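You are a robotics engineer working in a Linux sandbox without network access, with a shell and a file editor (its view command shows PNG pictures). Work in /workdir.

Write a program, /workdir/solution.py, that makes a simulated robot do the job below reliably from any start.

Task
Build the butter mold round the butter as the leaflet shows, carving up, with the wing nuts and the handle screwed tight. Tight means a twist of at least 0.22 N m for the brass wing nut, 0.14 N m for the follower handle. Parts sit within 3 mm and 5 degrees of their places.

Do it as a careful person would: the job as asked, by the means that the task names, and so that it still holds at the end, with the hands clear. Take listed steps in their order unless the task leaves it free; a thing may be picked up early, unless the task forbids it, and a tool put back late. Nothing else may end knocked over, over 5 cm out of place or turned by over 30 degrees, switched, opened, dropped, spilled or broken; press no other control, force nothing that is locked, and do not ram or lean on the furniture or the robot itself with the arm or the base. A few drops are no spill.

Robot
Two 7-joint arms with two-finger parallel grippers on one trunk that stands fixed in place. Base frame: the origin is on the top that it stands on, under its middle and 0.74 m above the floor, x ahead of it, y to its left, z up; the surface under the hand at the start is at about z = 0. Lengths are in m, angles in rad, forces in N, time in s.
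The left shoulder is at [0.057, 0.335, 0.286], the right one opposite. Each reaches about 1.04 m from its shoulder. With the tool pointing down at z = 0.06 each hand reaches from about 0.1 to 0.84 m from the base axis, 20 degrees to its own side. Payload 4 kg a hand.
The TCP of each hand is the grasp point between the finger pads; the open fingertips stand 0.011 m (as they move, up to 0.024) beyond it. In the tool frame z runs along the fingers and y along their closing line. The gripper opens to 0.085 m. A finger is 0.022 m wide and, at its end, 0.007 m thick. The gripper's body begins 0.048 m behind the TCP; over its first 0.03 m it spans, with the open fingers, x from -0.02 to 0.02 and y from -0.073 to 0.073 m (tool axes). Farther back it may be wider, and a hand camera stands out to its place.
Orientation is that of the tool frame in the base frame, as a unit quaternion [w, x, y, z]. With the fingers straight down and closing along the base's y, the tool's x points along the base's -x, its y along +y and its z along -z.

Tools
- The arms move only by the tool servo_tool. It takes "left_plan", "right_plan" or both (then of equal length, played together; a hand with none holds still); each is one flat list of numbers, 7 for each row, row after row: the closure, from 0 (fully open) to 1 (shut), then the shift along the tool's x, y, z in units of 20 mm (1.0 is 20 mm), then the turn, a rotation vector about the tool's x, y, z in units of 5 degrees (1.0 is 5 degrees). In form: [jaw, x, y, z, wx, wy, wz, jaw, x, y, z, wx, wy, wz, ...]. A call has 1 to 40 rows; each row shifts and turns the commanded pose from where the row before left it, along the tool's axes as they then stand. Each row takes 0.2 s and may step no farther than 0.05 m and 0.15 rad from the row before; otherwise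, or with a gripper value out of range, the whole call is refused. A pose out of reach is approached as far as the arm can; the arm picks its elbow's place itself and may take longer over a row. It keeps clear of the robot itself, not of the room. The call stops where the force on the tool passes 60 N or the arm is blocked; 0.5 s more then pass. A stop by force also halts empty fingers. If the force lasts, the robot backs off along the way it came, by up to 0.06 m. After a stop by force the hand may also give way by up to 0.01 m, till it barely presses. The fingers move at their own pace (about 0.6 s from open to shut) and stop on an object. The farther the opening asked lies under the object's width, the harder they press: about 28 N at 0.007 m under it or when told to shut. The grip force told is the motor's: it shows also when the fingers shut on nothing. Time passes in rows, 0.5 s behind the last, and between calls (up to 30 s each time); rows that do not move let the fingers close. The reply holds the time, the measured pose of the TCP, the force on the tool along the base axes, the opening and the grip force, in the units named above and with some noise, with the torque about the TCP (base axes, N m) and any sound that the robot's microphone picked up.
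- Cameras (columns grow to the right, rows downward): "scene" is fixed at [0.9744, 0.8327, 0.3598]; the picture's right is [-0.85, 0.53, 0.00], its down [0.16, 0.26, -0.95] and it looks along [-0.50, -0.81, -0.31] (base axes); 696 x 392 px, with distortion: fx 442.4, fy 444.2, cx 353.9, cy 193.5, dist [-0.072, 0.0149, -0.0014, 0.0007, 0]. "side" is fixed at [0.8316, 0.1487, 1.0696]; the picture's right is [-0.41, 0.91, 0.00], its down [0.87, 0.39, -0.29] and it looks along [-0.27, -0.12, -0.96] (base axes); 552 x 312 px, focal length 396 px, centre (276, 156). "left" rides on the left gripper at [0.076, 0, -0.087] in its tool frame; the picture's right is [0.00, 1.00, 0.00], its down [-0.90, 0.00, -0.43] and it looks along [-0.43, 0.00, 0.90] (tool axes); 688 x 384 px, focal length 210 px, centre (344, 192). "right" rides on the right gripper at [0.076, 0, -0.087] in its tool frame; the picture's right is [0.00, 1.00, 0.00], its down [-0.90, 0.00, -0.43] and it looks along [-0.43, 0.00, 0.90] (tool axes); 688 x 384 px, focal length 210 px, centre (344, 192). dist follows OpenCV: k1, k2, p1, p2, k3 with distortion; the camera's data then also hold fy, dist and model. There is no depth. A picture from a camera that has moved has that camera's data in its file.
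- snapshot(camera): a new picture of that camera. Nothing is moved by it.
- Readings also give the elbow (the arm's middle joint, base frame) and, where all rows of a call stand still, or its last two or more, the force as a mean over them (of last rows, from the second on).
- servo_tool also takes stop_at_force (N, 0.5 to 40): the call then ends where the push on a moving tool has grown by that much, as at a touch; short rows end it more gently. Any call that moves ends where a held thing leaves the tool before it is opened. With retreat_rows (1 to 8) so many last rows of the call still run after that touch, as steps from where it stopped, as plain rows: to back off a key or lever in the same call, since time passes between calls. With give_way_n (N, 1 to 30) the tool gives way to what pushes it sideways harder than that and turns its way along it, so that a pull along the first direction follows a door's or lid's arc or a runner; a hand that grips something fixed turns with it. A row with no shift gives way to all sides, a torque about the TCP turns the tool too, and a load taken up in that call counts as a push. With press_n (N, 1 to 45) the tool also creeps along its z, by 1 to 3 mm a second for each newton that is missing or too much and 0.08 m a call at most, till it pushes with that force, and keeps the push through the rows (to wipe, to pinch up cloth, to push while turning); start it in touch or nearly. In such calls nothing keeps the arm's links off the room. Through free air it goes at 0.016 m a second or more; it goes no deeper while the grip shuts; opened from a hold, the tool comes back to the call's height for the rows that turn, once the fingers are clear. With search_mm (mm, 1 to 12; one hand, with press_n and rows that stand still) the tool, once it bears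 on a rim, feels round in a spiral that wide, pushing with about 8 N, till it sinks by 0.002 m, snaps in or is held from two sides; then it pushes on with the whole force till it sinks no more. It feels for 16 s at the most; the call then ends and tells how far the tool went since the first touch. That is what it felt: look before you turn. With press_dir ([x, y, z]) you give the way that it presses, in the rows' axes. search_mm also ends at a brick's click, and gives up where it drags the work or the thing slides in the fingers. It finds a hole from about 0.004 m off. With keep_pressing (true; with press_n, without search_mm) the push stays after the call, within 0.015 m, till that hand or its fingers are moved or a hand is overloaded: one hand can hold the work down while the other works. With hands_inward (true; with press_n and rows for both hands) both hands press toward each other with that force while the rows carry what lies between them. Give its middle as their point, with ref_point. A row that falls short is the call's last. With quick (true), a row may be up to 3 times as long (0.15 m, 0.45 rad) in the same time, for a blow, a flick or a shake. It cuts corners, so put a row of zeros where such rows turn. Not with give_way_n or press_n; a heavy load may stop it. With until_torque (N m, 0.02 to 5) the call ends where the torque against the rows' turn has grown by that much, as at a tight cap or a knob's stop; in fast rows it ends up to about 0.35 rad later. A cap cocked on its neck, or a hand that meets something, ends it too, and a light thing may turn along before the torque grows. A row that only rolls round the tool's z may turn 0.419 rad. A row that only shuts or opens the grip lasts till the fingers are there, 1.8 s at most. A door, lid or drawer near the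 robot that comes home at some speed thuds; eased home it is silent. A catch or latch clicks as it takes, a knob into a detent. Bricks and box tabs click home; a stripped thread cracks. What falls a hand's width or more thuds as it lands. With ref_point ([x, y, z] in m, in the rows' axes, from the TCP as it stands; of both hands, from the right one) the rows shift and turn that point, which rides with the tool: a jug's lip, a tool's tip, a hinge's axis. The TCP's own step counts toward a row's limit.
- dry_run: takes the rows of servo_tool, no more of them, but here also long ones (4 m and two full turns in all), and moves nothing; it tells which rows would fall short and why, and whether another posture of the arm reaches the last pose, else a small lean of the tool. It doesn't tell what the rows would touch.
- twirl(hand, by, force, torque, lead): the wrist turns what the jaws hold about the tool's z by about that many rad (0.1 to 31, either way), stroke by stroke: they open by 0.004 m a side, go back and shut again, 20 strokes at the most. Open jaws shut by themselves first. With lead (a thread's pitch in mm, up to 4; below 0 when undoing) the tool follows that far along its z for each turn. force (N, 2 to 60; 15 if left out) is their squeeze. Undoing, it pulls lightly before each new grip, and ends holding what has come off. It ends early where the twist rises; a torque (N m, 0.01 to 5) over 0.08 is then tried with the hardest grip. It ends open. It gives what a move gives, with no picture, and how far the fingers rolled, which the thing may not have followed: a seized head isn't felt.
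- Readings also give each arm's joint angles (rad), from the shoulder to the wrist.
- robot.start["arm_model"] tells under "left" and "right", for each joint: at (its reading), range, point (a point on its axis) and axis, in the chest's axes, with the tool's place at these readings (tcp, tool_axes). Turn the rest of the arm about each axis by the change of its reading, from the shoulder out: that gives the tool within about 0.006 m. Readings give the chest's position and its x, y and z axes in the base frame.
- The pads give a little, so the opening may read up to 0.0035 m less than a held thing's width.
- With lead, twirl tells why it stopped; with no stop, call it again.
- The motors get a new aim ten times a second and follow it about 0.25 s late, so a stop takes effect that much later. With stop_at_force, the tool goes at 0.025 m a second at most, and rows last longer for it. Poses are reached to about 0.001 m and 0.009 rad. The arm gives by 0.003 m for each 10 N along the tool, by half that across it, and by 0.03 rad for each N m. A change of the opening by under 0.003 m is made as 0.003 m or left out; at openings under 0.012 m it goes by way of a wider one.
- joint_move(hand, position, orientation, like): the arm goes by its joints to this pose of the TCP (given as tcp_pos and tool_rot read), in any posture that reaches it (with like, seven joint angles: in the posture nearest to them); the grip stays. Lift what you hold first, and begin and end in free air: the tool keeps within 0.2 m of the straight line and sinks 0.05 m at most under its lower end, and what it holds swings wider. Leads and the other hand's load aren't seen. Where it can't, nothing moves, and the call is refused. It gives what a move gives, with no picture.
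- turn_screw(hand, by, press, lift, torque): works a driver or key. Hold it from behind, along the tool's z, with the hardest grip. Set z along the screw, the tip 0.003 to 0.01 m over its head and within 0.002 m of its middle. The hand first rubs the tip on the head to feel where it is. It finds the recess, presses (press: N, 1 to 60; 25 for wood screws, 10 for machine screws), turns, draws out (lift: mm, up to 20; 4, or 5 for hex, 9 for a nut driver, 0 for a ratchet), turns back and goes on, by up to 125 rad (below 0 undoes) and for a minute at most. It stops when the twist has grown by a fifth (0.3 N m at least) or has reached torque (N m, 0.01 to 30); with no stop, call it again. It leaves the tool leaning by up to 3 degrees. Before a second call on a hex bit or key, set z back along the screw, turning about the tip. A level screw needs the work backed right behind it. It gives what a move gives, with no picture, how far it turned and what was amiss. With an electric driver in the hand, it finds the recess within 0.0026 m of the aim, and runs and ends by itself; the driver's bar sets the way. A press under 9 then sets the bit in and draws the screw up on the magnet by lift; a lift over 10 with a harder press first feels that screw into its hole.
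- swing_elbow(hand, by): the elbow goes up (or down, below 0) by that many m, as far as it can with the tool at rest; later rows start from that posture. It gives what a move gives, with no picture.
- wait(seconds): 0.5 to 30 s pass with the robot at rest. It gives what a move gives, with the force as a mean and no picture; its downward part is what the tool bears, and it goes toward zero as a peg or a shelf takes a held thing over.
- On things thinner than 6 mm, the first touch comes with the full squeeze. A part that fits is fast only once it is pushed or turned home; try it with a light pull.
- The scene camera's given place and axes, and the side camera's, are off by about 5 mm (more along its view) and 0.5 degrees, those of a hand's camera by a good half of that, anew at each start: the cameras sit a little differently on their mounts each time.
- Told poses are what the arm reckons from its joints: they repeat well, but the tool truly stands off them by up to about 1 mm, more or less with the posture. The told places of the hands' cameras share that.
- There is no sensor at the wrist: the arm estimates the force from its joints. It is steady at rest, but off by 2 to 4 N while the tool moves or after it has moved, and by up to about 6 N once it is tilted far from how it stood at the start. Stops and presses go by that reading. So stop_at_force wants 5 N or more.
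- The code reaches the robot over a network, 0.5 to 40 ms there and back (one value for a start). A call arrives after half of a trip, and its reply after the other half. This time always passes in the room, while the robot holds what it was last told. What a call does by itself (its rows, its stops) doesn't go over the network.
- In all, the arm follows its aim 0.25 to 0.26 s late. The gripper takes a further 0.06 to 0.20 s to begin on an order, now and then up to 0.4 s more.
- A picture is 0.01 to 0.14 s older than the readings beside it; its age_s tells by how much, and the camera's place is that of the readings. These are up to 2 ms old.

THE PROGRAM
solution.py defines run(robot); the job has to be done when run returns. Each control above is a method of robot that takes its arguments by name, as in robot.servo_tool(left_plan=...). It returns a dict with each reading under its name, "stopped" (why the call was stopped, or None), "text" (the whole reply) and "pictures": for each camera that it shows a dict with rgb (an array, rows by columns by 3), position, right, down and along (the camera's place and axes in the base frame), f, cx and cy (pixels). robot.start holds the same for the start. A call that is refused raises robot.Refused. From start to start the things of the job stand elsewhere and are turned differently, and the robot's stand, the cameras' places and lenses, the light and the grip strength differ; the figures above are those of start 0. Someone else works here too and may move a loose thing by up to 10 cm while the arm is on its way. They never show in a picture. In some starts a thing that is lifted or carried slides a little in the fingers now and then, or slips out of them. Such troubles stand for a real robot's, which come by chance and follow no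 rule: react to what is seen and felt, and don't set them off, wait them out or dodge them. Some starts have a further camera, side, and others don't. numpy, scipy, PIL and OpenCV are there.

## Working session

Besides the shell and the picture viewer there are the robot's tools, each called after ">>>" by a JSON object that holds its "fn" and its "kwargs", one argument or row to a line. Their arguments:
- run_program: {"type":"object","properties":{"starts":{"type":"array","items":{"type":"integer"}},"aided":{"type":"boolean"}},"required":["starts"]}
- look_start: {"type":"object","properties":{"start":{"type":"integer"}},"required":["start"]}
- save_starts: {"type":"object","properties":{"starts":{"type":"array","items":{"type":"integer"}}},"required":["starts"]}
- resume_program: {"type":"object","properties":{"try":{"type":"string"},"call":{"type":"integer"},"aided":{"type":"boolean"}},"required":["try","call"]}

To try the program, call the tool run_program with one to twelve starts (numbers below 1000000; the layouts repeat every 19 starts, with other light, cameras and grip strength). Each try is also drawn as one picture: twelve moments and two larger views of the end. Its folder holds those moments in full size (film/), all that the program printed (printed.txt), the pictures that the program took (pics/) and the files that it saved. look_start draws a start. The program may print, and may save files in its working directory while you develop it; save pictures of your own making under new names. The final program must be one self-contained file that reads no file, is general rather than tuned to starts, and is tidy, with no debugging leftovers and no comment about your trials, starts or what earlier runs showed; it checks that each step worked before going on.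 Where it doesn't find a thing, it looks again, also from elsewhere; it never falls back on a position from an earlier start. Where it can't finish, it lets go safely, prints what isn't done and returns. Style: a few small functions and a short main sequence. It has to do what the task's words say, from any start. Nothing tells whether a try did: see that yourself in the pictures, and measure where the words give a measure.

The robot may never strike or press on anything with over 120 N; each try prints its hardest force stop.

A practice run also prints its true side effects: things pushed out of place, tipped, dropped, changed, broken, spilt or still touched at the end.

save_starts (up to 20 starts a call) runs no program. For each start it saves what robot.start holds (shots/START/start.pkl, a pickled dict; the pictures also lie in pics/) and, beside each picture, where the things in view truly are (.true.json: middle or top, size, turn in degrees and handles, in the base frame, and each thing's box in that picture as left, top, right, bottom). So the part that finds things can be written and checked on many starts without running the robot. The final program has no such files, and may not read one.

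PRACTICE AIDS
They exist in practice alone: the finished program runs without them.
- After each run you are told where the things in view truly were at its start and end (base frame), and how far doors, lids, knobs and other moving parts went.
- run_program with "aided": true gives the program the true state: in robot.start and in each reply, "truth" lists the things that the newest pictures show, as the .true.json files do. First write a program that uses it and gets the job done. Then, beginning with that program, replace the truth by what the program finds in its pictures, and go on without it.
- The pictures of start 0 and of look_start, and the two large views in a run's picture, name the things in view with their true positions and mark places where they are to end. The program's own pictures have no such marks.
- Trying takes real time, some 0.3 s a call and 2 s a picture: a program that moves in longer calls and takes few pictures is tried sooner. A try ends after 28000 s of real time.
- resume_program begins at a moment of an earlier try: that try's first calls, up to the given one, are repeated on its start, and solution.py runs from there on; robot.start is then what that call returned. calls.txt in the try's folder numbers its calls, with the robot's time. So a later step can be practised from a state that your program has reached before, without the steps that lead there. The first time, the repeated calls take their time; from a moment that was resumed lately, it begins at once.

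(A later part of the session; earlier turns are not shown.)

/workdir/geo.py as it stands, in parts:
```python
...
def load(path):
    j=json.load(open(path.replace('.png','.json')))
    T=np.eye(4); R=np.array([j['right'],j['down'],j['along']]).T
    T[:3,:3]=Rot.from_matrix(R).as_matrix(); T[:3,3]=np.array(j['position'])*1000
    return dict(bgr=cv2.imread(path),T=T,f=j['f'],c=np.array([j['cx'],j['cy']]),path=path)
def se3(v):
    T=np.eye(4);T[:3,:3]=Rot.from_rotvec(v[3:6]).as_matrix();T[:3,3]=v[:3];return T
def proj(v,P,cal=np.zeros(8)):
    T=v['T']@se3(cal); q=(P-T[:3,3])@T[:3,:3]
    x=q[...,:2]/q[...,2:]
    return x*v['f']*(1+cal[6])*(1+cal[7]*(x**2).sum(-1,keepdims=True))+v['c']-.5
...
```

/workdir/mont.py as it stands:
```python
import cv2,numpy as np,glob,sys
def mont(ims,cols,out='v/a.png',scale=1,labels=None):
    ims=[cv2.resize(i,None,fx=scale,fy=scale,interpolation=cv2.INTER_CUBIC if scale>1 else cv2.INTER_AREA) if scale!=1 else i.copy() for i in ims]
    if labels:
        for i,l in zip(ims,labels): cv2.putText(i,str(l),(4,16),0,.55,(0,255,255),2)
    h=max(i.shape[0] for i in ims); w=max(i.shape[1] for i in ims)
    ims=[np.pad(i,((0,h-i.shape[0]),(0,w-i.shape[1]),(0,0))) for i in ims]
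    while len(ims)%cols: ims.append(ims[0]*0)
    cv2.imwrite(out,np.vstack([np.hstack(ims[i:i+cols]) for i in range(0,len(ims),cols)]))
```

>>> {"fn": "run_program", "kwargs": {
  "starts": [0]
}}

```text
start 0: the program ran to its end; ended at 352 s after 245 calls; force stops 0; side effects: none; picture: runs/004_start0/film.png
truly, at the start (base frame, m): mold base middle [0.466, -0.01, 0.062], turned -111.0 degrees; carved plate middle [0.435, 0.225, 0.018], turned 90.0 degrees; butter block middle [0.617, -0.376, 0.03], turned -109.0 degrees; side board middle [0.435, -0.298, 0.046], turned 87.0 degrees; end board middle [0.547, -0.363, 0.039], turned 87.0 degrees; yoke middle [0.475, 0.332, 0.02], turned 90.0 degrees; side board middle [0.49, -0.301, 0.046], turned 87.0 degrees; end board middle [0.553, -0.244, 0.039], turned 87.0 degrees; yoke middle [0.649, 0.438, 0.016], turned 68.0 degrees; follower board middle [0.53, 0.225, 0.025], turned 90.0 degrees; brass wing nut middle [0.63, 0.195, 0.014], turned 90.0 degrees; brass wing nut middle [0.636, 0.327, 0.012], turned -114.0 degrees; follower handle middle [0.499, 0.449, 0.015], turned 89.0 degrees; enamel tray middle [0.535, 0.28, 0.008], turned 90.0 degrees; enamel tray middle [0.545, -0.303, 0.01], turned 87.0 degrees; butter mold leaflet middle [0.231, -0.043, 0.133], turned 95.0 degrees
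truly, at the end (base frame, m): mold base middle [0.417, -0.083, 0.062], turned -90.0 degrees; carved plate middle [0.435, 0.225, 0.018], turned 90.0 degrees; butter block middle [0.622, -0.392, 0.03], turned -104.0 degrees; side board middle [0.435, -0.33, 0.046], turned 92.0 degrees; end board middle [0.552, -0.386, 0.039], turned 92.0 degrees; yoke middle [0.475, 0.332, 0.02], turned 90.0 degrees; side board middle [0.49, -0.328, 0.046], turned 92.0 degrees; end board middle [0.548, -0.266, 0.039], turned 92.0 degrees; yoke middle [0.649, 0.438, 0.016], turned 68.0 degrees; follower board middle [0.53, 0.225, 0.025], turned 90.0 degrees; brass wing nut middle [0.63, 0.195, 0.014], turned 90.0 degrees; brass wing nut middle [0.636, 0.327, 0.012], turned -114.0 degrees; follower handle middle [0.499, 0.449, 0.015], turned 89.0 degrees; enamel tray middle [0.535, 0.28, 0.008], turned 90.0 degrees; enamel tray middle [0.545, -0.326, 0.01], turned 92.0 degrees; yellow t-shirt middle [0.213, -0.487, 0.034], its own corners (two of the hem, then the upper outer ends) [[0.213, -0.417, 0.002], [0.213, -0.474, 0.001], [0.119, -0.515, 0.001], [0.295, -0.427, 0.005]], the middle of its top edge [0.208, -0.578, 0.002], 21% lying open
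.101, 2.211, -0.478, 0.305, 0.829] [] F [0.7, -0.4, -1.6] w 0.0853 t 324.4
left go [510.16 449.   170.  ] 180 15 err [-0.16 -0.1   0.4 ] [ 0.34  0.06 -0.04] None [-0.079, 0.682, 0.25, 1.375, -0.077, 1.353, 0.321] [] F [-0.6, 0.6, -0.6] w 0.0853 t 326.2
left go [510.16 449.    76.16] 180 15 err [-0.46 -0.1  -0.36] [-0.13 -0.05 -0.1 ] None [-0.096, 0.808, 0.223, 1.475, -0.103, 1.127, 0.33] [] F [0.1, 1.2, -0.6] w 0.0853 t 328.3
   snap handle [509.7 448.9  75.8] [ 76.73   0.48 -86.72] [-43.09   0.14  90.24]
left go [509.7 448.9 170. ] 180 15 err [ 0.2 -0.5  0.3] [-0.13 -0.18 -0.1 ] None [-0.091, 0.679, 0.232, 1.379, -0.075, 1.349, 0.319] [] F [0.3, 1.2, -1.3] w 0.0853 t 330.9
left go [499.   421.16 170.  ] 270 -20 err [0.2  0.44 0.2 ] [-0.13  0.17 -0.05] None [0.586, 0.588, 0.841, 1.787, -0.106, 0.888, -1.353] [] F [0.6, 0.6, -0.9] w 0.0853 t 334.8
left go [499.   421.16  51.59] 270 -20 err [-0.5   0.24 -0.69] [0.28 0.24 0.04] None [0.496, 0.799, 0.705, 1.892, -0.236, 0.588, -1.335] [] F [0.3, 0.2, -0.1] w 0.0853 t 336.1
   snap handle [498.2 421.1  51.5] [ 76.11   0.42 -86.65] [-43.21  -0.11  90.18]
left go [550. 300. 250.] 180 0 err [-0.1  0.7 -0.7] [ 0.34 -0.11 -0.11] None [0.155, 0.475, 0.148, 1.426, -0.066, 1.244, 0.002] [] F [0.6, 0.9, -2.3] w 0.0853 t 340.8
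left go [550. 300. 250.] 180 0 err [ 0.3 -1.   0.7] [-0.11  0.11 -0.11] None [0.152, 0.476, 0.147, 1.417, -0.073, 1.253, 0.003] [] F [0.5, 0.5, -2.1] w 0.0685 t 342.0
   snap jaw [550.3 299.  250.7] [ 76.53   0.22 -86.35] [-43.1    0.23  90.24]
left go [550. 300. 250.] 180 0 err [-0.1  0.4  0.1] [-0.11  0.11  0.34] None [0.15, 0.476, 0.148, 1.421, -0.075, 1.253, 0.0] [] F [0.6, 0.7, -1.9] w 0.0512 t 344.3
   snap jaw [549.9 300.4 250.1] [ 76.63   0.13 -86.45] [-43.09   0.26  90.24]
left go [550. 300. 250.] 180 0 err [0.  0.4 0.1] [-0.11  0.11 -0.11] None [0.148, 0.476, 0.147, 1.421, -0.073, 1.251, 0.007] [] F [0.4, 0.8, -1.5] w 0.0344 t 346.7
   snap jaw [550.  300.4 250.1] [ 76.53   0.02 -86.55] [-43.07   0.24  90.25]
left go [550. 300. 250.] 180 0 err [ 0.4 -0.9  0.2] [ 0.34 -0.11 -0.11] None [0.157, 0.475, 0.148, 1.424, -0.066, 1.246, -0.002] [] F [0.0, 1.0, -1.3] w 0.0172 t 349.0
   snap jaw [550.5 299.1 250.1] [ 76.17   0.23 -86.55] [-43.03   0.27  90.26]
left go [550. 300. 250.] 180 0 err [-0.1  0.6  0.2] [-0.46 -0.34 -0.11] None [0.145, 0.471, 0.145, 1.429, -0.077, 1.241, 0.01] [] F [-0.4, 1.1, -2.3] w 0.0 t 351.3
   snap jaw [549.9 300.6 250.1] [ 76.72   0.34 -86.34] [-43.15   0.07  90.21]
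```

```bash
cd /workdir; ls runs/004_start0; head -60 runs/004_start0/printed.txt | cut -c1-215
```

```text
calls.txt
film
film.png
log.pkl
pics
printed.txt
solution.py
left go [450. 400. 300.] 0 0 err [-0.5  0.2  0.1] [-0.11 -0.11 -0.11] None [-0.955, 0.421, -1.119, 1.6, 0.386, 1.361, 2.932] [] F [1.2, 0.0, -1.1] w 0.0853 t 1.6
right go [470.26 -11.64 175.04] -21 -15 err [-0.16  0.44  0.06] [-0.12 -0.13 -0.02] None [0.129, 0.887, -0.878, 1.25, 0.412, 1.361, 1.845] [] F [0.8, -0.3, -0.9] w 0.0853 t 3.8
   snap base [470.4 -11.7 175.6] [ 76.52  -0.31 -87.12] [-43.04  -0.08  90.27]
right go [401.05  14.93 157.62] -21 15 err [-0.35  0.27  0.08] [ 0.04  0.26 -0.15] None [0.518, 0.628, -0.668, 1.688, 0.747, 1.044, 1.265] [] F [1.3, 1.2, -0.2] w 0.0853 t 6.3
   snap base [400.5  15.2 157.5] [ 76.1   -0.12 -87.27] [-43.16  -0.2   90.2 ]
right go [459.78 -26.21 174.09] -111 -20 err [ 0.72 -0.19  0.81] [-0.27  0.09  0.15] None [0.131, 0.497, -0.543, 1.819, 0.089, 0.604, 0.559] [] F [0.5, 2.2, -0.6] w 0.0853 t 11.3
   snap base [460.4 -26.1 174.8] [ 76.64   0.23 -87.27] [-43.2   -0.04  90.18]
right go [490.93  54.95 157.62] -111 15 err [ 0.27 -0.35  0.38] [ 0.1  -0.17 -0.1 ] None [0.723, 0.963, -0.168, 0.843, 0.232, 1.588, 0.342] [] F [0.7, 0.0, 0.6] w 0.0853 t 14.0
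   snap base [490.8  54.9 157.6] [ 76.26   0.37 -87.47] [-43.21  -0.03  90.18]
right go [437.97   0.76 172.02] -201 -25 err [-0.17  0.34  0.48] [ 0.   -0.13  0.12] None [1.265, 0.546, 0.433, 1.733, 0.279, 0.791, -1.456] [] F [1.0, 1.1, 1.2] w 0.0853 t 19.2
   snap base [437.8   1.2 172.5] [ 77.16   0.25 -87.04] [-43.01   0.18  90.28]
right go [530.95 -34.93 157.62] -201 15 err [-0.45 -0.77 -0.52] [-0.   -0.04 -0.15] None [0.49, 0.836, 0.086, 1.098, -0.253, 1.401, -0.73] [] F [-1.4, -0.5, -0.8] w 0.0853 t 22.1
   snap base [530.7 -35.9 156.9] [ 76.46   0.01 -87.3 ] [-43.08   0.2   90.25]
right go [472.22   6.21 174.09] -291 -20 err [-0.52 -0.31  0.61] [ 0.02 -0.12  0.17] None [1.014, 0.92, 0.606, 0.998, -0.258, 1.616, -2.454] [] F [1.7, -1.4, -0.9] w 0.0853 t 27.1
   snap base [471.9   5.8 174.4] [ 76.47  -0.44 -87.13] [-42.84   0.05  90.36]
right go [445.21 -64.15 163.19] -291 10 err [0.59 0.75 0.01] [0.25 0.14 0.25] None [0.935, 0.483, 0.579, 1.822, -0.524, 0.846, -2.018] [] F [2.3, 2.3, 0.4] w 0.0853 t 29.6
   snap base [445.9 -63.4 163.2] [ 75.89  -0.27 -87.45] [-42.8    0.03  90.38]
right go [432.4  -98.37 158.74] -291 25 err [ 0.3  -0.63  0.46] [-0.17 -0.02 -0.21] None [0.541, 0.347, 0.279, 2.11, -0.855, 0.588, -1.531] [] F [2.1, 0.9, -0.9] w 0.0853 t 31.7
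   snap stud [432.7 -98.7 159. ] [ 76.16  -0.36 -87.32] [-42.87   0.04  90.35]
right go [430.97 -87.07 146.01] -201 25 err [ 0.13 -0.13 -0.21] [-0.02 -0.23  0.34] None [0.4, 0.703, 0.037, 1.478, -0.318, 1.307, -0.588] [] F [2.1, 0.3, -0.8] w 0.0853 t 35.8
   snap stud [431.  -87.1 146. ] [ 76.41  -0.11 -87.28] [-42.98   0.38  90.29]
right go [410.54 -79.23 134.13] -201 -15 err [ 0.06 -0.47  0.17] [ 0.45 -0.04 -0.09] None [1.026, 0.449, 0.326, 1.972, 0.154, 0.623, -1.225] [] F [2.6, -0.6, -0.6] w 0.0853 t 38.6
   snap stud [410.3 -79.6 133.8] [ 76.47  -0.07 -87.25] [-43.1    0.23  90.23]
right go [410.3 -79.6 200. ] -201 -15 err [-0.1  0.7  0.1] [-0.1   0.29  0.05] None [1.04, 0.34, 0.33, 1.868, 0.166, 0.841, -1.203] [] F [-0.2, 1.8, -0.1] w 0.0853 t 40.8
right go [452.56  -4.84 200.  ] -201 -10 err [-0.16  0.14  0.  ] [-0.19 -0.35 -0.07] None [0.963, 0.52, 0.269, 1.55, 0.035, 1.007, -1.119] [] F [0.5, 0.1, 0.9] w 0.0853 t 41.9
right go [452.56  -4.84  92.96] -201 -10 err [ 0.34  0.14 -0.76] [ 0.12  0.05 -0.05] None [0.942, 0.672, 0.246, 1.682, 0.005, 0.724, -1.124] [] F [0.1, -0.4, 1.1] w 0.0853 t 43.3
   snap basenear [452.7  -4.5  92.6] [ 76.62  -0.23 -87.55] [-42.91   0.26  90.33]
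right go [ 431.24 -298.39  137.02] -183 -25 err [ 0.76 -0.61  1.18] [ 0.01 -0.18  0.3 ] None [0.347, 0.227, 0.236, 2.429, 0.356, 0.063, -0.525] [] F [0.6, 2.1, 1.8] w 0.0853 t 46.9
   snap side [ 432.3 -298.9  138.1] [ 76.49   0.05 -87.2 ] [-43.1    0.2   90.24]
right go [ 464.88 -300.15  145.83] -183 10 err [ 0.02  0.65 -0.13] [0.12 0.32 0.35] None [-0.017, 0.545, -0.11, 1.705, 0.037, 1.073, -0.148] [] F [0.6, 1.8, -0.7] w 0.0853 t 49.8
   snap side [ 464.8 -299.8  145.5] [ 76.24   0.16 -87.3 ] [-43.11   0.08  90.23]
right go [ 463.61 -269.24  137.02] -273 -25 err [ 0.49 -0.16 -0.12] [-0.09 -0.11 -0.13] None [0.782, 0.614, 0.522, 1.785, 0.138, 0.976, -2.032] [] F [1.6, 0.1, 0.5] w 0.0853 t 54.8
   snap side [ 463.9 -269.2  136.8] [ 76.51  -0.2  -87.41] [-42.81  -0.05  90.37]
right go [ 461.85 -302.88  145.83] -273 10 err [-0.25 -0.22  0.77] [-0.11 -0.36 -0.29] None [0.113, 0.422, 0.246, 1.925, -0.368, 0.845, -1.264] [] F [1.5, 0.1, -0.9] w 0.0853 t 57.5
   snap side [ 461.5 -303.2  146.4] [ 76.37  -0.21 -87.25] [-42.8    0.11  90.37]
right go [ 460.39 -330.76  137.02] -93 -25 err [-0.19 -0.34 -0.02] [ 0.33 -0.22  0.21] None [-0.895, 0.693, -0.857, 1.883, 0.086, 0.812, 1.62] [] F [3.2, 1.2, -2.1] w 0.0853 t 64.9
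   snap side [ 460.1 -331.   137. ] [ 76.66   0.2  -87.73] [-43.13  -0.1   90.22]
right go [ 462.15 -297.12  145.83] -93 10 err [ 0.55  0.12 -0.33] [-0.14 -0.02 -0.01] None [-0.136, 0.51, -0.489, 1.852, 0.492, 0.958, 0.901] [] F [-1.2, 1.4, -1.8] w 0.0853 t 67.5
   snap side [ 462.6 -296.8  145.6] [ 76.08   0.32 -87.11] [-43.3    0.01  90.14]
right go [ 492.76 -301.61  137.02] -3 -25 err [ 0.04  0.11 -0.02] [-0.17  0.19  0.1 ] None [-0.398, 0.986, -0.927, 1.318, 0.541, 1.581, 2.56] [] F [0.8, 1.0, -1.2] w 0.0853 t 72.6
   snap side [ 492.8 -301.5  137.1] [ 76.53   0.03 -87.45] [-42.97  -0.21  90.3 ]
right go [ 459.12 -299.85  145.83] -3 10 err [-0.32 -0.65  0.47] [-0.08  0.02  0.  ] None [-0.634, 0.539, -1.009, 2.054, 0.78, 0.759, 2.248] [] F [2.2, 1.6, -0.6] w 0.0853 t 75.2
   snap side [ 459.3 -300.4  146.2] [ 76.28  -0.06 -86.98] [-43.12  -0.17  90.23]
right go [ 575.04 -330.26  135.96] -3 0 err [-0.54  1.06 -0.56] [-0.11  0.23  0.14] None [-0.499, 0.857, -0.935, 1.489, 0.723, 1.169, 2.532] [] F [1.2, 1.2, -1.0] w 0.0853 t 77.6
   snap end [ 574.2 -329.5  135.7] [ 75.91  -0.27 -87.56] [-43.    -0.04  90.28]
right go [ 568.39 -360.72  128.02] -93 -25 err [ 1.01 -0.38  0.88] [ 0.32 -0.13 -0.18] None [-0.735, 0.871, -0.77, 1.485, 0.145, 1.005, 1.599] [] F [1.6, 0.0, -2.2] w 0.0853 t 82.6
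   snap end [ 569.3 -360.8  128.5] [ 76.56   0.09 -87.39] [-43.18   0.    90.2 ]
right go [ 539.28 -328.39  128.02] -183 -25 err [-0.28 -0.41  0.58] [ 0.06 -0.07  0.08] None [0.136, 0.421, 0.154, 2.133, -0.241, 0.159, 0.168] [] F [2.5, 1.0, -1.0] w 0.0853 t 86.6
   snap end [ 538.8 -328.1  127.4] [ 77.09   0.4  -87.18] [-43.08   0.23  90.25]
right go [ 575.78 -330.3   135.9 ] -183 10 err [0.32 0.   0.5 ] [-0.25  0.33  0.03] None [0.066, 0.771, 0.136, 1.288, -0.096, 1.269, 0.024] [] F [-0.9, 0.2, -1.3] w 0.0853 t 89.6
   snap end [ 576.1 -330.5  136.4] [ 76.36  -0.02 -87.21] [-43.13   0.27  90.22]
right go [ 571.36 -304.1   130.5 ] -273 -20 err [0.44 0.5  0.1 ] [ 0.37 -0.03 -0.37] None [0.656, 0.806, 0.737, 1.485, -0.19, 1.059, -1.614] [] F [0.6, -0.2, 0.1] w 0.0853 t 94.4
   snap end [ 571.6 -304.   130.5] [ 76.71  -0.02 -87.34] [-42.89  -0.03  90.34]
right go [ 450. -350.  300.] -273 -20 err [-0.9 -0.3  0.9] [-0.13 -0.4   0.27] None [0.892, 0.319, 0.915, 1.672, 0.103, 1.283, -1.651] [] F [3.3, 2.5, -1.6] w 0.0853 t 97.6
left go [449.5 400.2 170. ] 0 0 err [-0.1 -0.1 -1. ] [ 0.11  0.   -0.11] None [-0.846, 0.572, -0.981, 1.862, 0.56, 1.012, 2.77] [] F [0.8, 1.0, -0.9] w 0.0853 t 99.1
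left go [447.06 231.96 170.  ] 30 -5 err [0.74 0.14 0.8 ] [0.16 0.03 0.29] None [-0.358, 0.562, -0.829, 1.787, 0.393, 1.045, 1.998] [] F [0.0, 0.6, -1.6] w 0.0853 t 100.9
left go [447.06 231.96  75.92] 30 -5 err [-0.06 -0.06  0.08] [ 0.04 -0.01  0.05] None [-0.271, 0.714, -0.707, 1.901, 0.536, 0.798, 1.894] [] F [0.0, 1.0, -1.6] w 0.0853 t 102.3
   snap plate [447.  231.9  76.1] [ 76.15  -0.5  -86.52] [-42.91  -0.11  90.33]
left go [447.  231.9 170. ] 30 -5 err [0.1 0.2 0.7] [-0.45 -0.02 -0.3 ] None [-0.372, 0.564, -0.843, 1.792, 0.391, 1.038, 2.011] [] F [0.6, 0.8, -0.9] w 0.0853 t 104.8
left go [435.   256.01 170.  ] 90 -25 err [ 0.3   0.49 -0.5 ] [0.01 0.05 0.24] None [-0.714, 0.518, -0.78, 1.96, -0.113, 0.801, 1.649] [] F [0.9, 0.9, -0.3] w 0.0853 t 107.5
```

```bash
cd /workdir; cat >> geo.py <<'E'
import pickle
def loadlog(run):
    out=[]
    for e in pickle.load(open(f'{run}/log.pkl','rb')):
        j=e['pic'];T=np.eye(4); R=np.array([j['right'],j['down'],j['along']]).T
        T[:3,:3]=Rot.from_matrix(R).as_matrix(); T[:3,3]=np.array(j['position'])*1000
        out.append(dict(bgr=np.ascontiguousarray(j['rgb'][...,::-1]),T=T,f=j['f'],c=np.array([j['cx'],j['cy']]),tag=e['tag'],R=e['R'],t=e['t'],w=e['w'],hand=e['hand']))
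    return out
E
python3 - <<'E'
from geo import *
V=loadlog('runs/004_start0')
print([(i,v['tag']) for i,v in enumerate(V)])
def crop(v,r=45): return v['bgr'][192-r:192+r,344-r:344+r]
sel=[v for v in V if v['tag'] in('nut','nutl','handle')]
ims=[cv2.resize(crop(v,36 if v['tag']!='handle' else 54),(360,360),interpolation=cv2.INTER_CUBIC) for v in sel]
ims+=[cv2.resize(crop(v,54),(360,360),interpolation=cv2.INTER_CUBIC) for v in V if v['tag']=='stud']
ims+=[cv2.resize(crop(v,36),(360,360),interpolation=cv2.INTER_CUBIC) for v in V if v['tag']=='fol'][3:]
mont(ims,5)
E
```

```text
[(0, 'base'), (1, 'base'), (2, 'base'), (3, 'base'), (4, 'base'), (5, 'base'), (6, 'base'), (7, 'base'), (8, 'stud'), (9, 'stud'), (10, 'stud'), (11, 'basenear'), (12, 'side'), (13, 'side'), (14, 'side'), (15, 'side'), (16, 'side'), (17, 'side'), (18, 'side'), (19, 'side'), (20, 'end'), (21, 'end'), (22, 'end'), (23, 'end'), (24, 'end'), (25, 'plate'), (26, 'plate'), (27, 'plate'), (28, 'plate'), (29, 'plate'), (30, 'fol'), (31, 'fol'), (32, 'fol'), (33, 'fol'), (34, 'fol'), (35, 'yoke'), (36, 'yoke'), (37, 'yoke'), (38, 'yoke'), (39, 'yoke'), (40, 'nut'), (41, 'nut'), (42, 'nut'), (43, 'nut'), (44, 'nut'), (45, 'nutl'), (46, 'nutl'), (47, 'nutl'), (48, 'nutl'), (49, 'nutl'), (50, 'handle'), (51, 'handle'), (52, 'handle'), (53, 'handle'), (54, 'handle'), (55, 'jaw'), (56, 'jaw'), (57, 'jaw'), (58, 'jaw'), (59, 'jaw')]
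```

View /workdir/v/a.png

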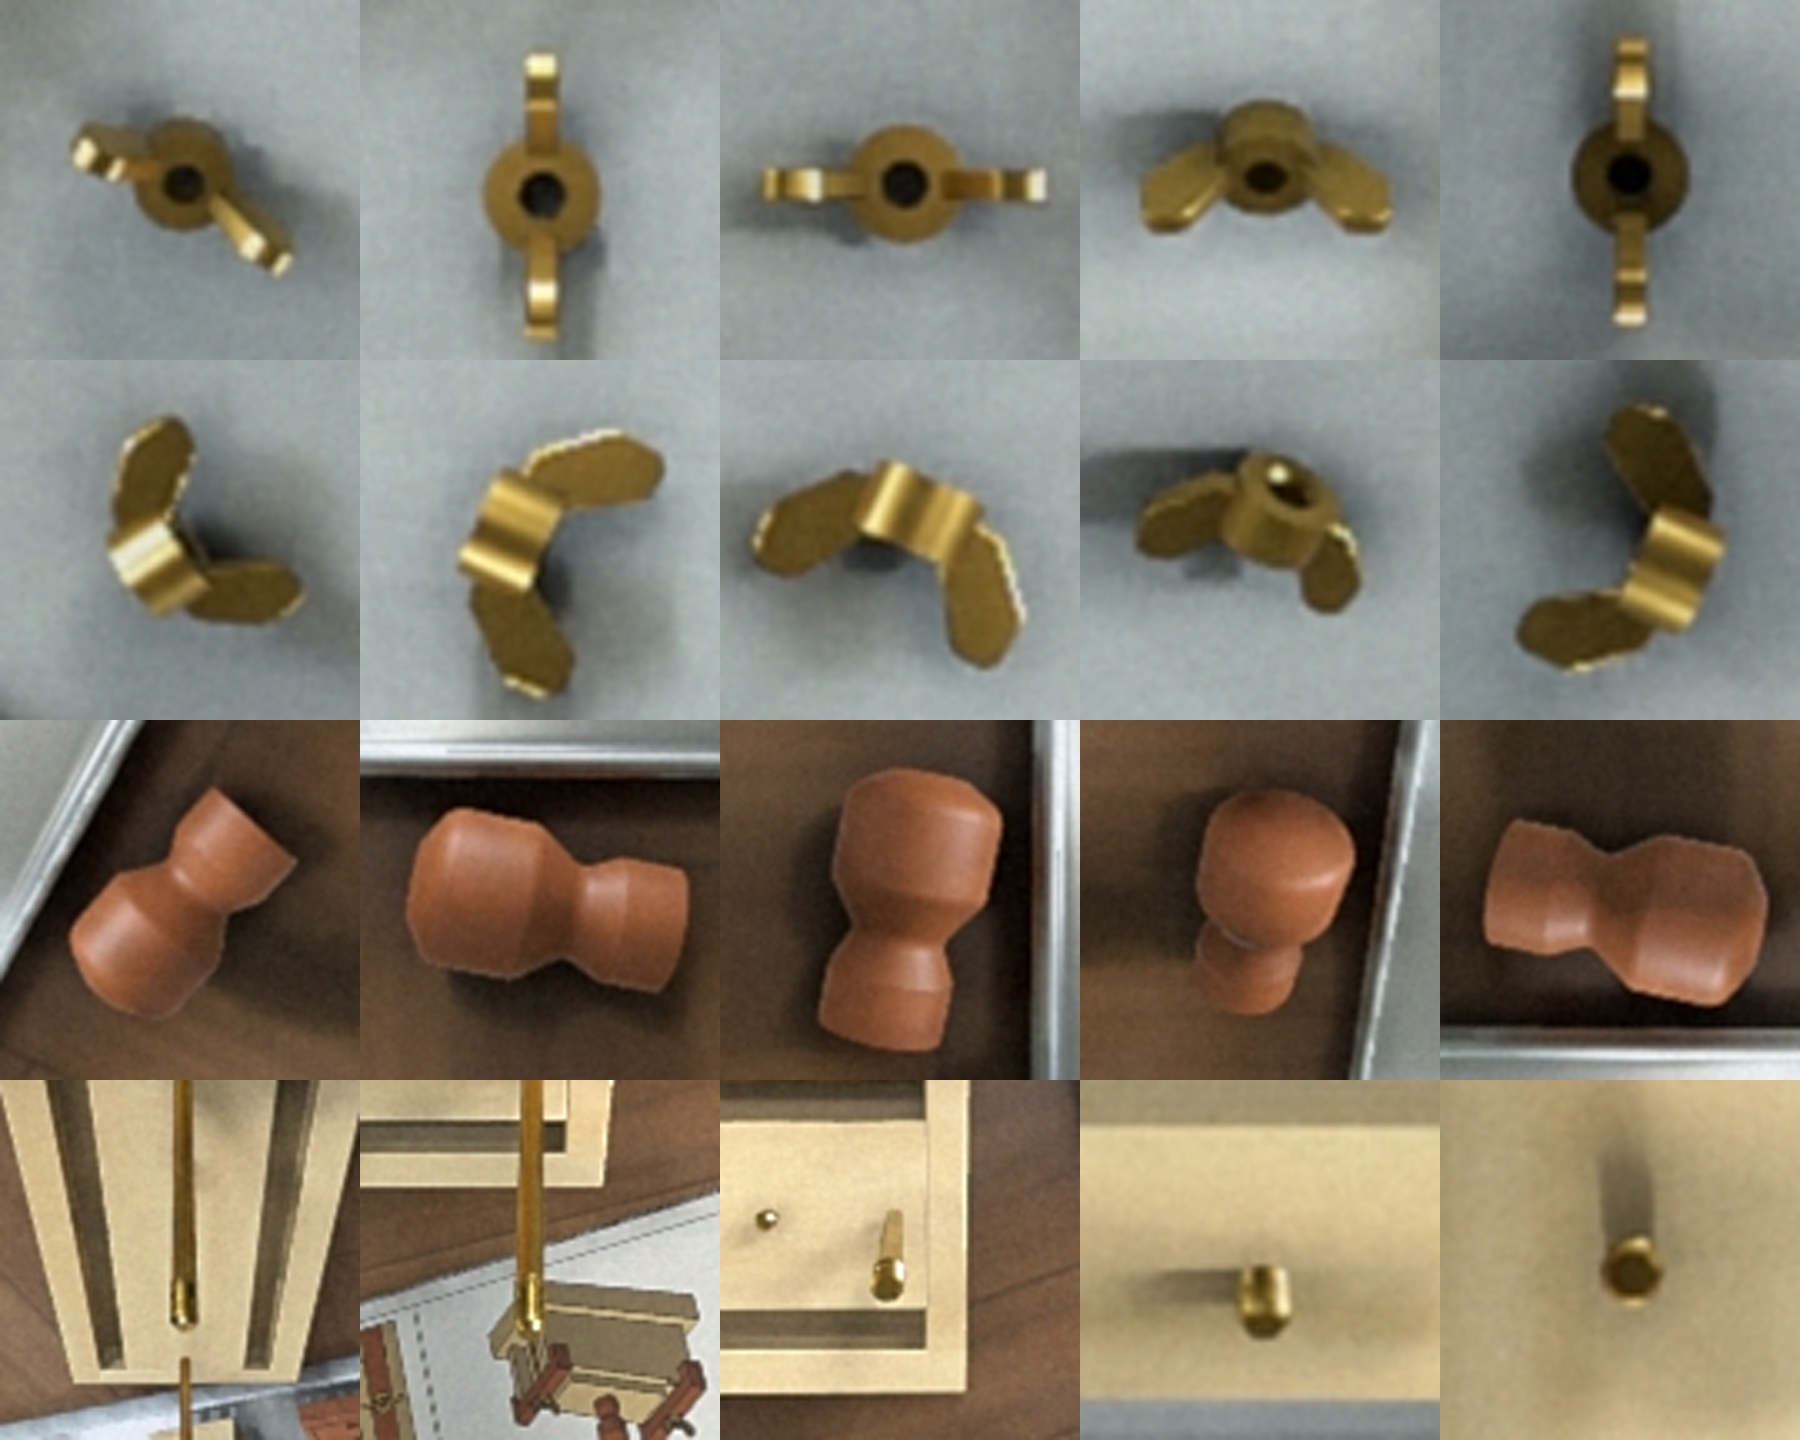

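```bash
cd /workdir; cat > meas.py <<'E'
from geo import *
from scipy.spatial import ConvexHull
import itertools
def box(x0,x1,y0,y1,z0,z1): return np.array(list(itertools.product((x0,x1),(y0,y1),(z0,z1))),float)
def lathe(prof,x=0,y=0,n=24):
    a=np.arange(n)*2*np.pi/n
    return np.array([(x+r*np.cos(t),y+r*np.sin(t),z) for r,z in prof for t in a])
def inside(planes,P,tol): return (P@planes[:,:3].T+planes[:,3]).max(-1)<tol
class Shape:
    def __init__(s,pieces,step=2.5):
        s.planes=[];rec=[];off=0
        for k,pts in enumerate(pieces):
            h=ConvexHull(pts);eq=h.equations
            s.planes.append(np.unique(eq.round(5),axis=0))
            for i,nb in enumerate(h.neighbors):
                for m,j in enumerate(nb):
                    if j>i and eq[i,:3]@eq[j,:3]<.9999:
                        a,b=np.delete(h.simplices[i],m);L=np.linalg.norm(pts[a]-pts[b]);n=max(1,int(L/step))
                        for t in (np.arange(n)+.5)/n: rec.append([a+off,b+off,t,*eq[i,:3],*eq[j,:3],k])
            off+=len(pts)
        r=np.array(rec);s.a=r[:,0].astype(int);s.b=r[:,1].astype(int);s.t=r[:,2:3];s.n1=r[:,3:6];s.n2=r[:,6:9]
        P,_=s.pts(pieces);keep=np.ones(len(P),bool)
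        for k,pl in enumerate(s.planes): keep&=~(inside(pl,P,.02)&(r[:,9]!=k))
        for n in 'a b t n1 n2'.split(): setattr(s,n,getattr(s,n)[keep])
    def pts(s,pieces):
        V=np.vstack(pieces);d=V[s.b]-V[s.a]
        return V[s.a]+d*s.t,d/np.linalg.norm(d,axis=1,keepdims=True)
def hidden(planes,c,P):
    out=np.zeros(len(P),bool)
    for pl in planes:
        d0=pl[:,:3]@c+pl[:,3]+.25;dd=(P-c)@pl[:,:3].T
        with np.errstate(all='ignore'): t=-d0/dd
        lo=np.where(dd<0,t,0).max(1);hi=np.where(dd>0,t,1).min(1)
        out|=(lo<hi)&(lo<1)
    return out
def fingermask(v):
    m=np.zeros((384,688),np.uint8)
    pl=np.array([(274,226),(246,226),(214,278),(150,288),(60,384),(275,384),(250,320),(275,280)])
    cv2.fillPoly(m,[pl,pl*[-1,1]+[688,0]],1);m[335:]=1
    return cv2.dilate(m,np.ones((9,9)))
def match(v,sh,pieces,T,cal,rng,sil_only=False):
    P,D=sh.pts(pieces);c=(np.linalg.inv(T)@v['T']@se3(cal))[:3,3]
    ray=(c-P);ray/=np.linalg.norm(ray,axis=1,keepdims=True)
    f1=(ray*sh.n1).sum(1);f2=(ray*sh.n2).sum(1);sharp=(sh.n1*sh.n2).sum(1)<.5
    ok=(f1*f2<0)|((f1>0)&(f2>0)&sharp&(not sil_only))
    idx=np.nonzero(ok)[0];idx=idx[~hidden(sh.planes,c,P[idx])]
    W=P[idx]@T[:3,:3].T+T[:3,3];u=proj(v,W,cal);t=proj(v,W+D[idx]@T[:3,:3].T,cal)-u
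    t/=np.linalg.norm(t,axis=1,keepdims=True);n=t[:,::-1]*[1,-1]
    ok=(u>6).all(1)&(u<[682,378]).all(1);ui=np.clip(u,0,[687,383]).astype(int);ok&=fingermask(v)[ui[:,1],ui[:,0]]==0
    dv=u[None]-u[:,None];dn=abs((dv*n[:,None]).sum(-1));dt=abs((dv*t[:,None]).sum(-1))
    ok&=~((dn>.6)&(dn<3.2)&(dt<2.2)).any(1)
    idx,u,t,n=idx[ok],u[ok],t[ok],n[ok]
    o=np.arange(-rng-1,rng+1.01,.25)
    S=u[:,None,None]+o[None,:,None,None]*n[:,None,None]+np.array([-1,0,1])[None,None,:,None]*t[:,None,None]
    if 'g' not in v: v['g']=cv2.GaussianBlur(v['bgr'].astype(np.float32),(0,0),.6)
    pr=np.stack([map_coordinates(v['g'][...,k],[S[...,1],S[...,0]],order=1,mode='nearest').mean(2) for k in range(3)],-1)
    g=np.linalg.norm(pr[:,8:]-pr[:,:-8],axis=-1);o=o[4:-4]
    k=(g*np.exp(-.5*(o/rng)**2)).argmax(1);r=np.arange(len(k))
    for _ in range(3):
        kk=np.clip(k,1,len(o)-2);k=kk+np.stack([g[r,kk-1],g[r,kk],g[r,kk+1]],1).argmax(1)-1
    ok=(k>1)&(k<len(o)-2)&(g[r,k]>18);k=np.clip(k,2,len(o)-3)
    a,b,c_=g[r,k-2],g[r,k],g[r,k+2];d=o[k]+.5*np.clip(.5*(a-c_)/np.minimum(a-2*b+c_,-1e-6),-1,1)
    return idx[ok],(u+n*d[:,None])[ok],n[ok]
def pose(x,y,z,yaw,rx=0,ry=0):
    T=np.eye(4);T[:3,:3]=Rot.from_euler('ZYX',[yaw,ry,rx],degrees=True).as_matrix();T[:3,3]=x,y,z;return T
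CAL=['cx','cy','cz','crx','cry','crz','cf','ck']
def calv(p): return np.array([p.get(k,0) for k in CAL])*[1,1,1,.01745,.01745,.01745,.01,.01]
def fit(jobs,p,free,ranges=(6,4,2.5,2,1.5),perview=0,verbose=True):
    """jobs: (view, pieces(p), pose(p))"""
    p=dict(p);free=list(free)
    if perview:
        for i in range(len(jobs)):
            for k in range(3): p.setdefault(f'v{i}_{k}',0.);free.append(f'v{i}_{k}')
    def TT(i,pf,q):
        T=pf(q)
        if perview: T[:3,3]+=[q[f'v{i}_{k}'] for k in range(3)]
        return T
    for rng in ranges:
        shs={};M=[]
        for i,(v,mf,pf) in enumerate(jobs):
            if mf not in shs: shs[mf]=Shape(mf(p))
            M.append(match(v,shs[mf],mf(p),TT(i,pf,p),calv(p),rng))
        def res(x):
            q={**p,**dict(zip(free,x))};o=[];PP={mf:sh.pts(mf(q))[0] for mf,sh in shs.items()}
            for i,((v,mf,pf),(idx,u,n)) in enumerate(zip(jobs,M)):
                T=TT(i,pf,q);o.append(((proj(v,PP[mf][idx]@T[:3,:3].T+T[:3,3],calv(q))-u)*n).sum(1))
            o.append([(q[k]-p[k])*.05+(q[k]*perview if k[0]=='v' and '_' in k else 0) for k in free])
            return np.concatenate(o)
        r=least_squares(res,[p[k] for k in free],loss='cauchy',f_scale=max(.3,rng/5),max_nfev=12,diff_step=None)
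        p.update(zip(free,r.x))
    if verbose:
        print('n',len(r.fun),'med',np.median(abs(r.fun)).round(3),' '.join(f'{k}={p[k]:.2f}' for k in free if '_' not in k))
        if perview: print(np.array([p[k] for k in free if '_' in k]).reshape(-1,3).T.round(2))
    p['M']=[(proj(v,shs[mf].pts(mf(p))[0][m[0]]@TT(i,pf,p)[:3,:3].T+TT(i,pf,p)[:3,3],calv(p)),m[1]) for i,((v,mf,pf),m) in enumerate(zip(jobs,M))]
    return p
def show(jobs,p,sel,cols=2,size=800,out='v/a.png'):
    ims=[]
    for i in sel:
        u,f=p['M'][i];lo=np.maximum(u.min(0)-8,0).astype(int);hi=(u.max(0)+8).astype(int);s=size/max(hi-lo)
        im=cv2.resize(jobs[i][0]['bgr'][lo[1]:hi[1],lo[0]:hi[0]],None,fx=s,fy=s,interpolation=cv2.INTER_CUBIC)
        for a,b in zip(u,f):
            cv2.circle(im,tuple(((a-lo+.5)*s).astype(int)),1,(255,0,0) if np.linalg.norm(a-b)<.5 else (0,0,255),-1)
        ims.append(im)
    mont(ims,cols,out)
def pm(f): return [f(-1),f(1)]
def base(p):
    L,W,H,g0,g1,gl,gz=[p[k] for k in 'L W H g0 g1 gl gz'.split()]
    o=[box(-L,L,-W,W,0,gz),box(-gl,gl,-g0,g0,gz,H)]
    for s in(-1,1):
        o+=[box(-gl,gl,s*g1,s*W,gz,H),box(s*gl,s*L,-W,W,gz,H),lathe([(p['sr'],H),(p['sr'],p['sh']-1),(p['sr']-1,p['sh'])],s*p['sx']),lathe([(p['pr'],H),(p['pr'],H+p['ph']-1),(p['pr']-1,H+p['ph'])],s*p['px'])]
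    return o
E
python3 - <<'E'
from meas import *
V=loadlog('runs/004_start0')
p=dict(L=105,W=56,H=29,g0=28.5,g1=41.2,gl=93.2,gz=15,sr=3,sh=124,sx=85,pr=2.8,ph=7,px=46,x=466,y=-10,z=0,yaw=-111,**{k:0 for k in CAL})
pf=lambda q:pose(q['x'],q['y'],q['z'],q['yaw'])
jobs=[(v,base,pf) for v in V[:12]]
p=fit(jobs,p,'x y yaw H cx cy cz crx cry crz'.split())
p=fit(jobs,p,'x y z yaw H cx cy cz crx cry crz L W g0 g1 gl sr sh sx pr ph px'.split(),(2,1.5))
p=fit(jobs,p,'x y z yaw H cx cy cz crx cry crz cf ck L W g0 g1 gl sr sh sx pr ph px'.split(),(2,1.5))
p['cf']=p['ck']=0
p=fit(jobs,p,'x y z yaw H cx cy cz crx cry crz L W g0 g1 gl sr sh sx pr ph px'.split(),(2,1.5),perview=1.5)
show(jobs,p,[1,4,7,11],size=700)
E
```

```text
n 7636 med 0.198 x=466.00 y=-10.55 yaw=-110.82 H=30.19 cx=0.74 cy=-1.67 cz=-3.13 crx=-0.01 cry=-0.20 crz=0.18
n 8107 med 0.163 x=465.99 y=-10.47 z=2.30 yaw=-110.85 H=28.04 cx=0.51 cy=-1.75 cz=-3.10 crx=-0.06 cry=-0.15 crz=0.21 L=104.90 W=55.98 g0=28.68 g1=41.24 gl=92.39 sr=2.63 sh=122.54 sx=82.81 pr=2.93 ph=6.91 px=44.90
n 8128 med 0.16 x=466.00 y=-10.48 z=2.31 yaw=-110.86 H=28.00 cx=0.48 cy=-1.79 cz=-3.17 crx=-0.07 cry=-0.14 crz=0.21 cf=0.28 ck=-0.20 L=104.73 W=55.88 g0=28.63 g1=41.15 gl=92.26 sr=2.62 sh=122.39 sx=82.68 pr=2.91 ph=6.98 px=44.76
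n 8264 med 0.127 x=466.00 y=-10.44 z=2.30 yaw=-110.81 H=28.15 cx=0.56 cy=-1.60 cz=-3.48 crx=-0.03 cry=-0.14 crz=0.19 L=105.08 W=56.04 g0=28.73 g1=41.29 gl=92.52 sr=2.63 sh=122.84 sx=82.84 pr=2.92 ph=7.20 px=44.91
[[-0.19  0.05 -0.13  0.25  0.2   0.04  0.09  0.05 -0.26  0.04 -0.25 -0.07]
 [-0.24  0.13 -0.17  0.02 -0.35 -0.07 -0.14  0.47  0.19  0.03  0.13  0.04]
 [ 0.06  0.1   0.16  0.51  0.14 -0.01 -0.03 -0.04 -0.3  -0.43 -0.28 -0.05]]
```

View /workdir/v/a.png

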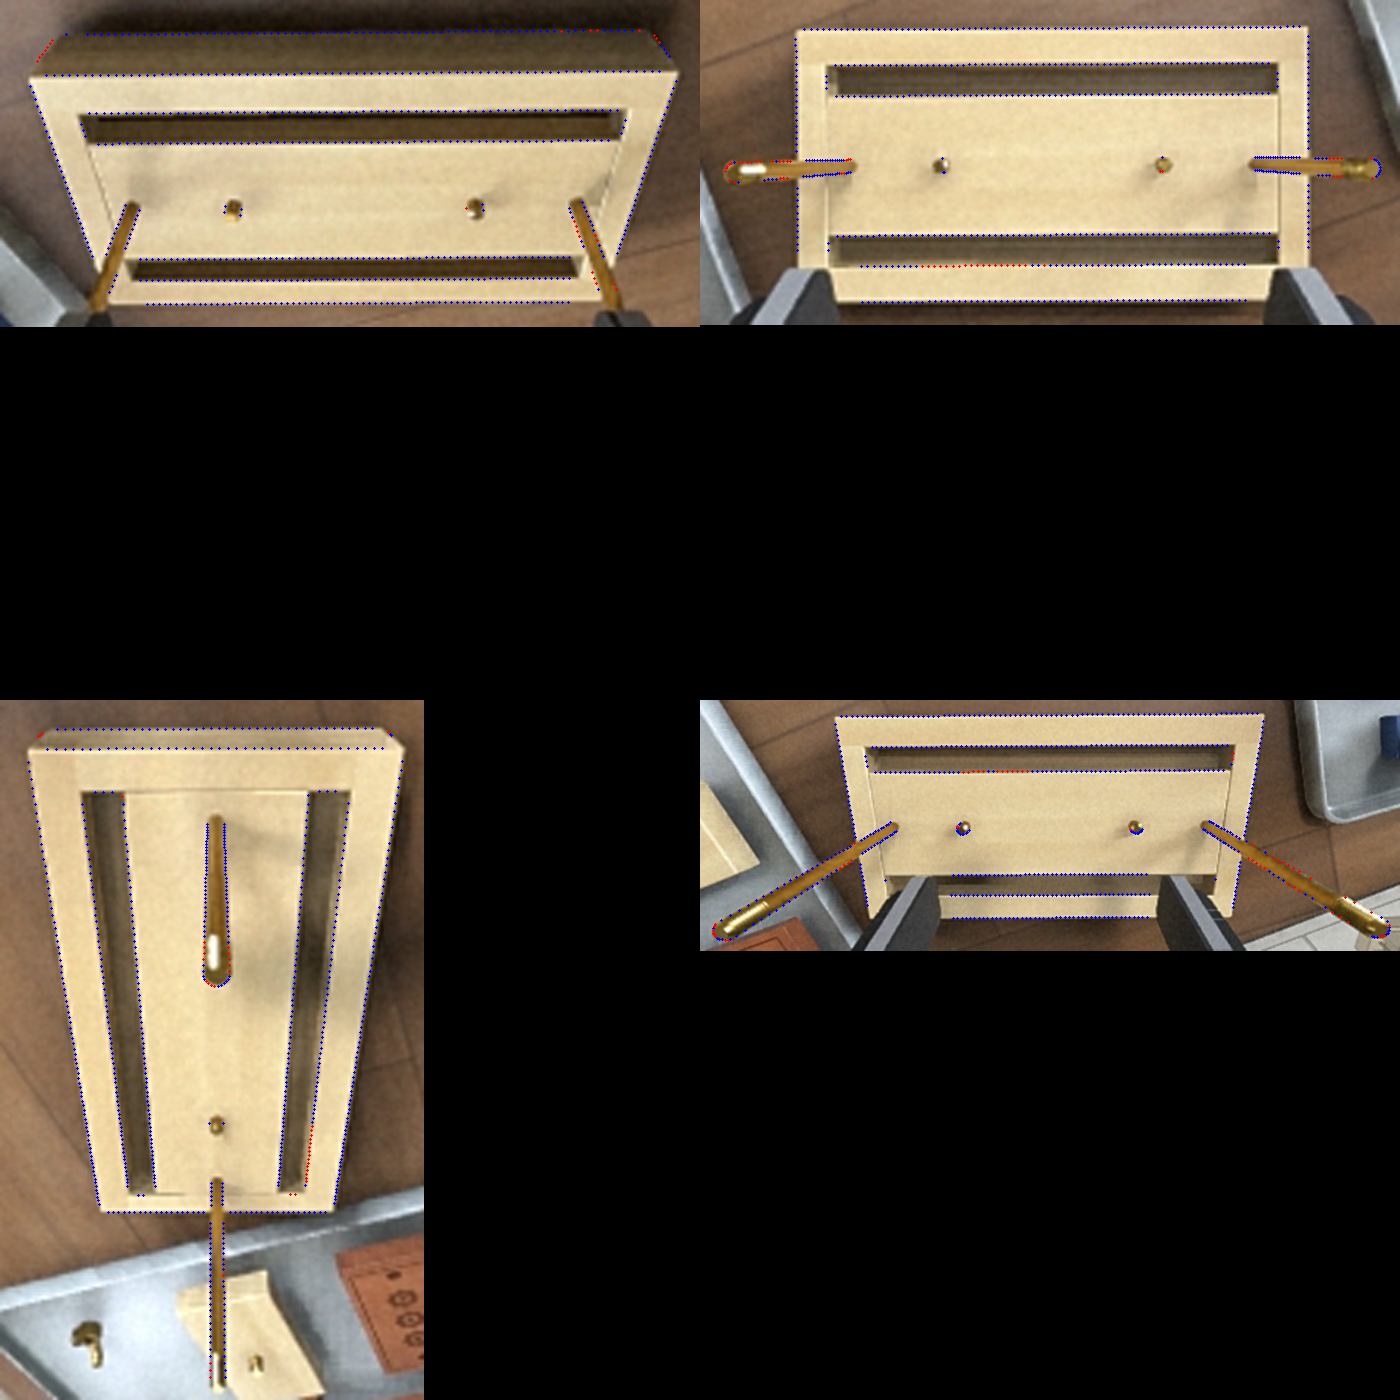

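```bash
cd /workdir; python3 - <<'E'
from meas import *
V=loadlog('runs/004_start0')
cal=dict(cx=.56,cy=-1.6,cz=-3.3,crx=-.03,cry=-.14,crz=.2,cf=0,ck=0)
def side(p):
    L,t,H,s0,s1,d=[p[k] for k in 'L t H s0 s1 d'.split()]
    return [box(-L,L,-t,t-d,-H,0),box(-s0,s0,t-d,t,-H,0),box(s1,L,t-d,t,-H,0),box(-L,-s1,t-d,t,-H,0)]
p=dict(L=92,t=6,H=84,s0=60,s1=73,d=5,x=490,y=-328,z=88,yaw=92,rx=0,ry=0,**cal)
pf=lambda q:pose(q['x'],q['y'],q['z'],q['yaw'],q['rx'],q['ry'])
for x,y in [(490,-328),(435,-330)]:
    p.update(x=x,y=y)
    jobs=[(v,side,pf) for v in V[12:20]]
    p=fit(jobs,p,'x y z yaw'.split(),(3,2))
    p=fit(jobs,p,'x y z yaw rx L t s0 s1 d'.split(),(2,1.5),perview=1.5)
show(jobs,p,[0,2,7],cols=3,size=600)
def end(p): return [box(-p['L'],p['L'],-p['t'],p['t'],-p['H'],0)]
for x,y in [(552,-386),(548,-266)]:
    p.update(L=32.5,t=6,H=70,x=x,y=y,z=74)
    jobs=[(v,end,pf) for v in V[20:25]]
    p=fit(jobs,p,'x y z yaw'.split(),(3,2))
    p=fit(jobs,p,'x y z yaw rx L t'.split(),(2,1.5),perview=1.5)
p.update(L=55,t=26,H=52,x=622,y=-392,z=56,yaw=-104,rx=0)
p=fit(jobs,p,'x y z yaw'.split(),(3,2))
p=fit(jobs,p,'x y z yaw L t'.split(),(2,1.5))
# left hand
cal={k:0 for k in CAL}
p=dict(L=59.5,t=28,H=12,x=435,y=225,z=24,yaw=90,x2=530,y2=225,z2=24,yaw2=90,L2=59.5,t2=28,H2=12,sr=3,sh=14,x3=475,y3=332,z3=36,yaw3=0,L3=56,t3=9,H3=32,b3=16,g3=42,rx=0,ry=0,**cal)
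def fol(p): return [box(-p['L2'],p['L2'],-p['t2'],p['t2'],-p['H2'],0),lathe([(p['sr'],0),(p['sr'],p['sh']-1),(p['sr']-1,p['sh'])])]
def yoke(p):
    L,t,H,b,g=[p[k+'3'] for k in 'L t H b g'.split()]
    return [box(-L,L,-t,t,-b,0),box(g,L,-t,t,-H,-b),box(-L,-g,-t,t,-H,-b)]
pf2=lambda q:pose(q['x2'],q['y2'],q['z2'],q['yaw2']);pf3=lambda q:pose(q['x3'],q['y3'],q['z3'],q['yaw3'])
jobs=[(v,end,pf) for v in V[25:30]]+[(v,fol,pf2) for v in V[30:35]]+[(v,yoke,pf3) for v in V[35:40]+V[25:35]]
fr='x y z yaw x2 y2 z2 yaw2 x3 y3 z3 yaw3 cx cy cz crx cry crz'.split()
p=fit(jobs,p,fr)
p=fit(jobs,p,fr+'L t H L2 t2 H2 sr sh L3 t3 H3 b3 g3'.split(),(3,2,1.5,1.5))
show(jobs,p,[0,3,8,10,17,22],cols=3,size=550,out='v/b.png')
import pickle;pickle.dump({k:p[k] for k in CAL},open('calL0.pkl','wb'))
E
```

```text
n 2035 med 0.312 x=490.07 y=-328.62 z=88.64 yaw=91.79
n 2065 med 0.138 x=490.21 y=-328.69 z=87.93 yaw=91.78 rx=0.09 L=92.25 t=5.80 s0=60.12 s1=73.60 d=4.77
[[-0.33 -0.71 -0.   -0.14  0.    0.25  0.27  0.96]
 [-0.04 -0.03  0.07  0.39 -0.14 -0.88  0.08 -0.01]
 [-0.06 -0.03  0.06  0.08  0.04 -0.01 -0.01 -0.58]]
n 1995 med 0.23 x=435.21 y=-330.95 z=88.72 yaw=91.74
n 1994 med 0.136 x=435.25 y=-330.58 z=88.74 yaw=91.76 rx=0.16 L=91.66 t=5.79 s0=59.89 s1=73.34 d=5.53
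[[-0.26 -0.04 -0.01 -0.09 -0.08  0.24  0.27  0.18]
 [-0.14  0.13  0.06 -0.55 -0.43  0.03 -0.    0.08]
 [-0.08  0.09  0.07 -0.04 -0.09  0.18  0.04 -0.36]]
n 488 med 0.378 x=552.13 y=-386.75 z=74.22 yaw=91.42
n 474 med 0.159 x=552.41 y=-386.60 z=74.44 yaw=92.05 rx=0.49 L=32.01 t=5.66
[[ 0.06  0.09 -0.05  0.02 -0.19]
 [ 0.33  0.02 -0.04  0.03 -0.16]
 [-0.05 -0.01 -0.03  0.1   0.01]]
n 505 med 0.259 x=548.47 y=-265.73 z=74.03 yaw=92.16
n 521 med 0.137 x=548.57 y=-266.57 z=74.09 yaw=91.82 rx=0.36 L=31.74 t=5.73
[[ 0.09  0.06 -0.06  0.01 -0.1 ]
 [ 0.01 -0.04  0.19 -0.1   0.  ]
 [ 0.09 -0.08 -0.04 -0.04  0.08]]
n 700 med 0.267 x=622.83 y=-392.81 z=54.40 yaw=-104.08
n 803 med 0.204 x=622.03 y=-392.39 z=55.21 yaw=-104.16 L=54.59 t=25.16
n 2425 med 0.283 x=435.36 y=224.51 z=23.89 yaw=90.01 x2=530.31 y2=224.27 z2=27.29 yaw2=89.92 x3=475.40 y3=331.76 z3=36.19 yaw3=0.04 cx=-0.74 cy=-1.54 cz=-0.62 crx=-0.32 cry=-0.05 crz=-0.25
n 2527 med 0.197 x=435.40 y=224.38 z=23.72 yaw=89.97 x2=530.32 y2=224.21 z2=27.23 yaw2=89.93 x3=475.47 y3=331.69 z3=35.61 yaw3=-0.15 cx=-0.87 cy=-1.59 cz=0.14 crx=-0.29 cry=-0.02 crz=-0.20 L=59.11 t=27.85 H=14.54 L2=59.26 t2=27.66 H2=14.91 sr=3.49 sh=10.43 L3=55.76 t3=8.74 H3=30.61 b3=16.29 g3=42.05
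```

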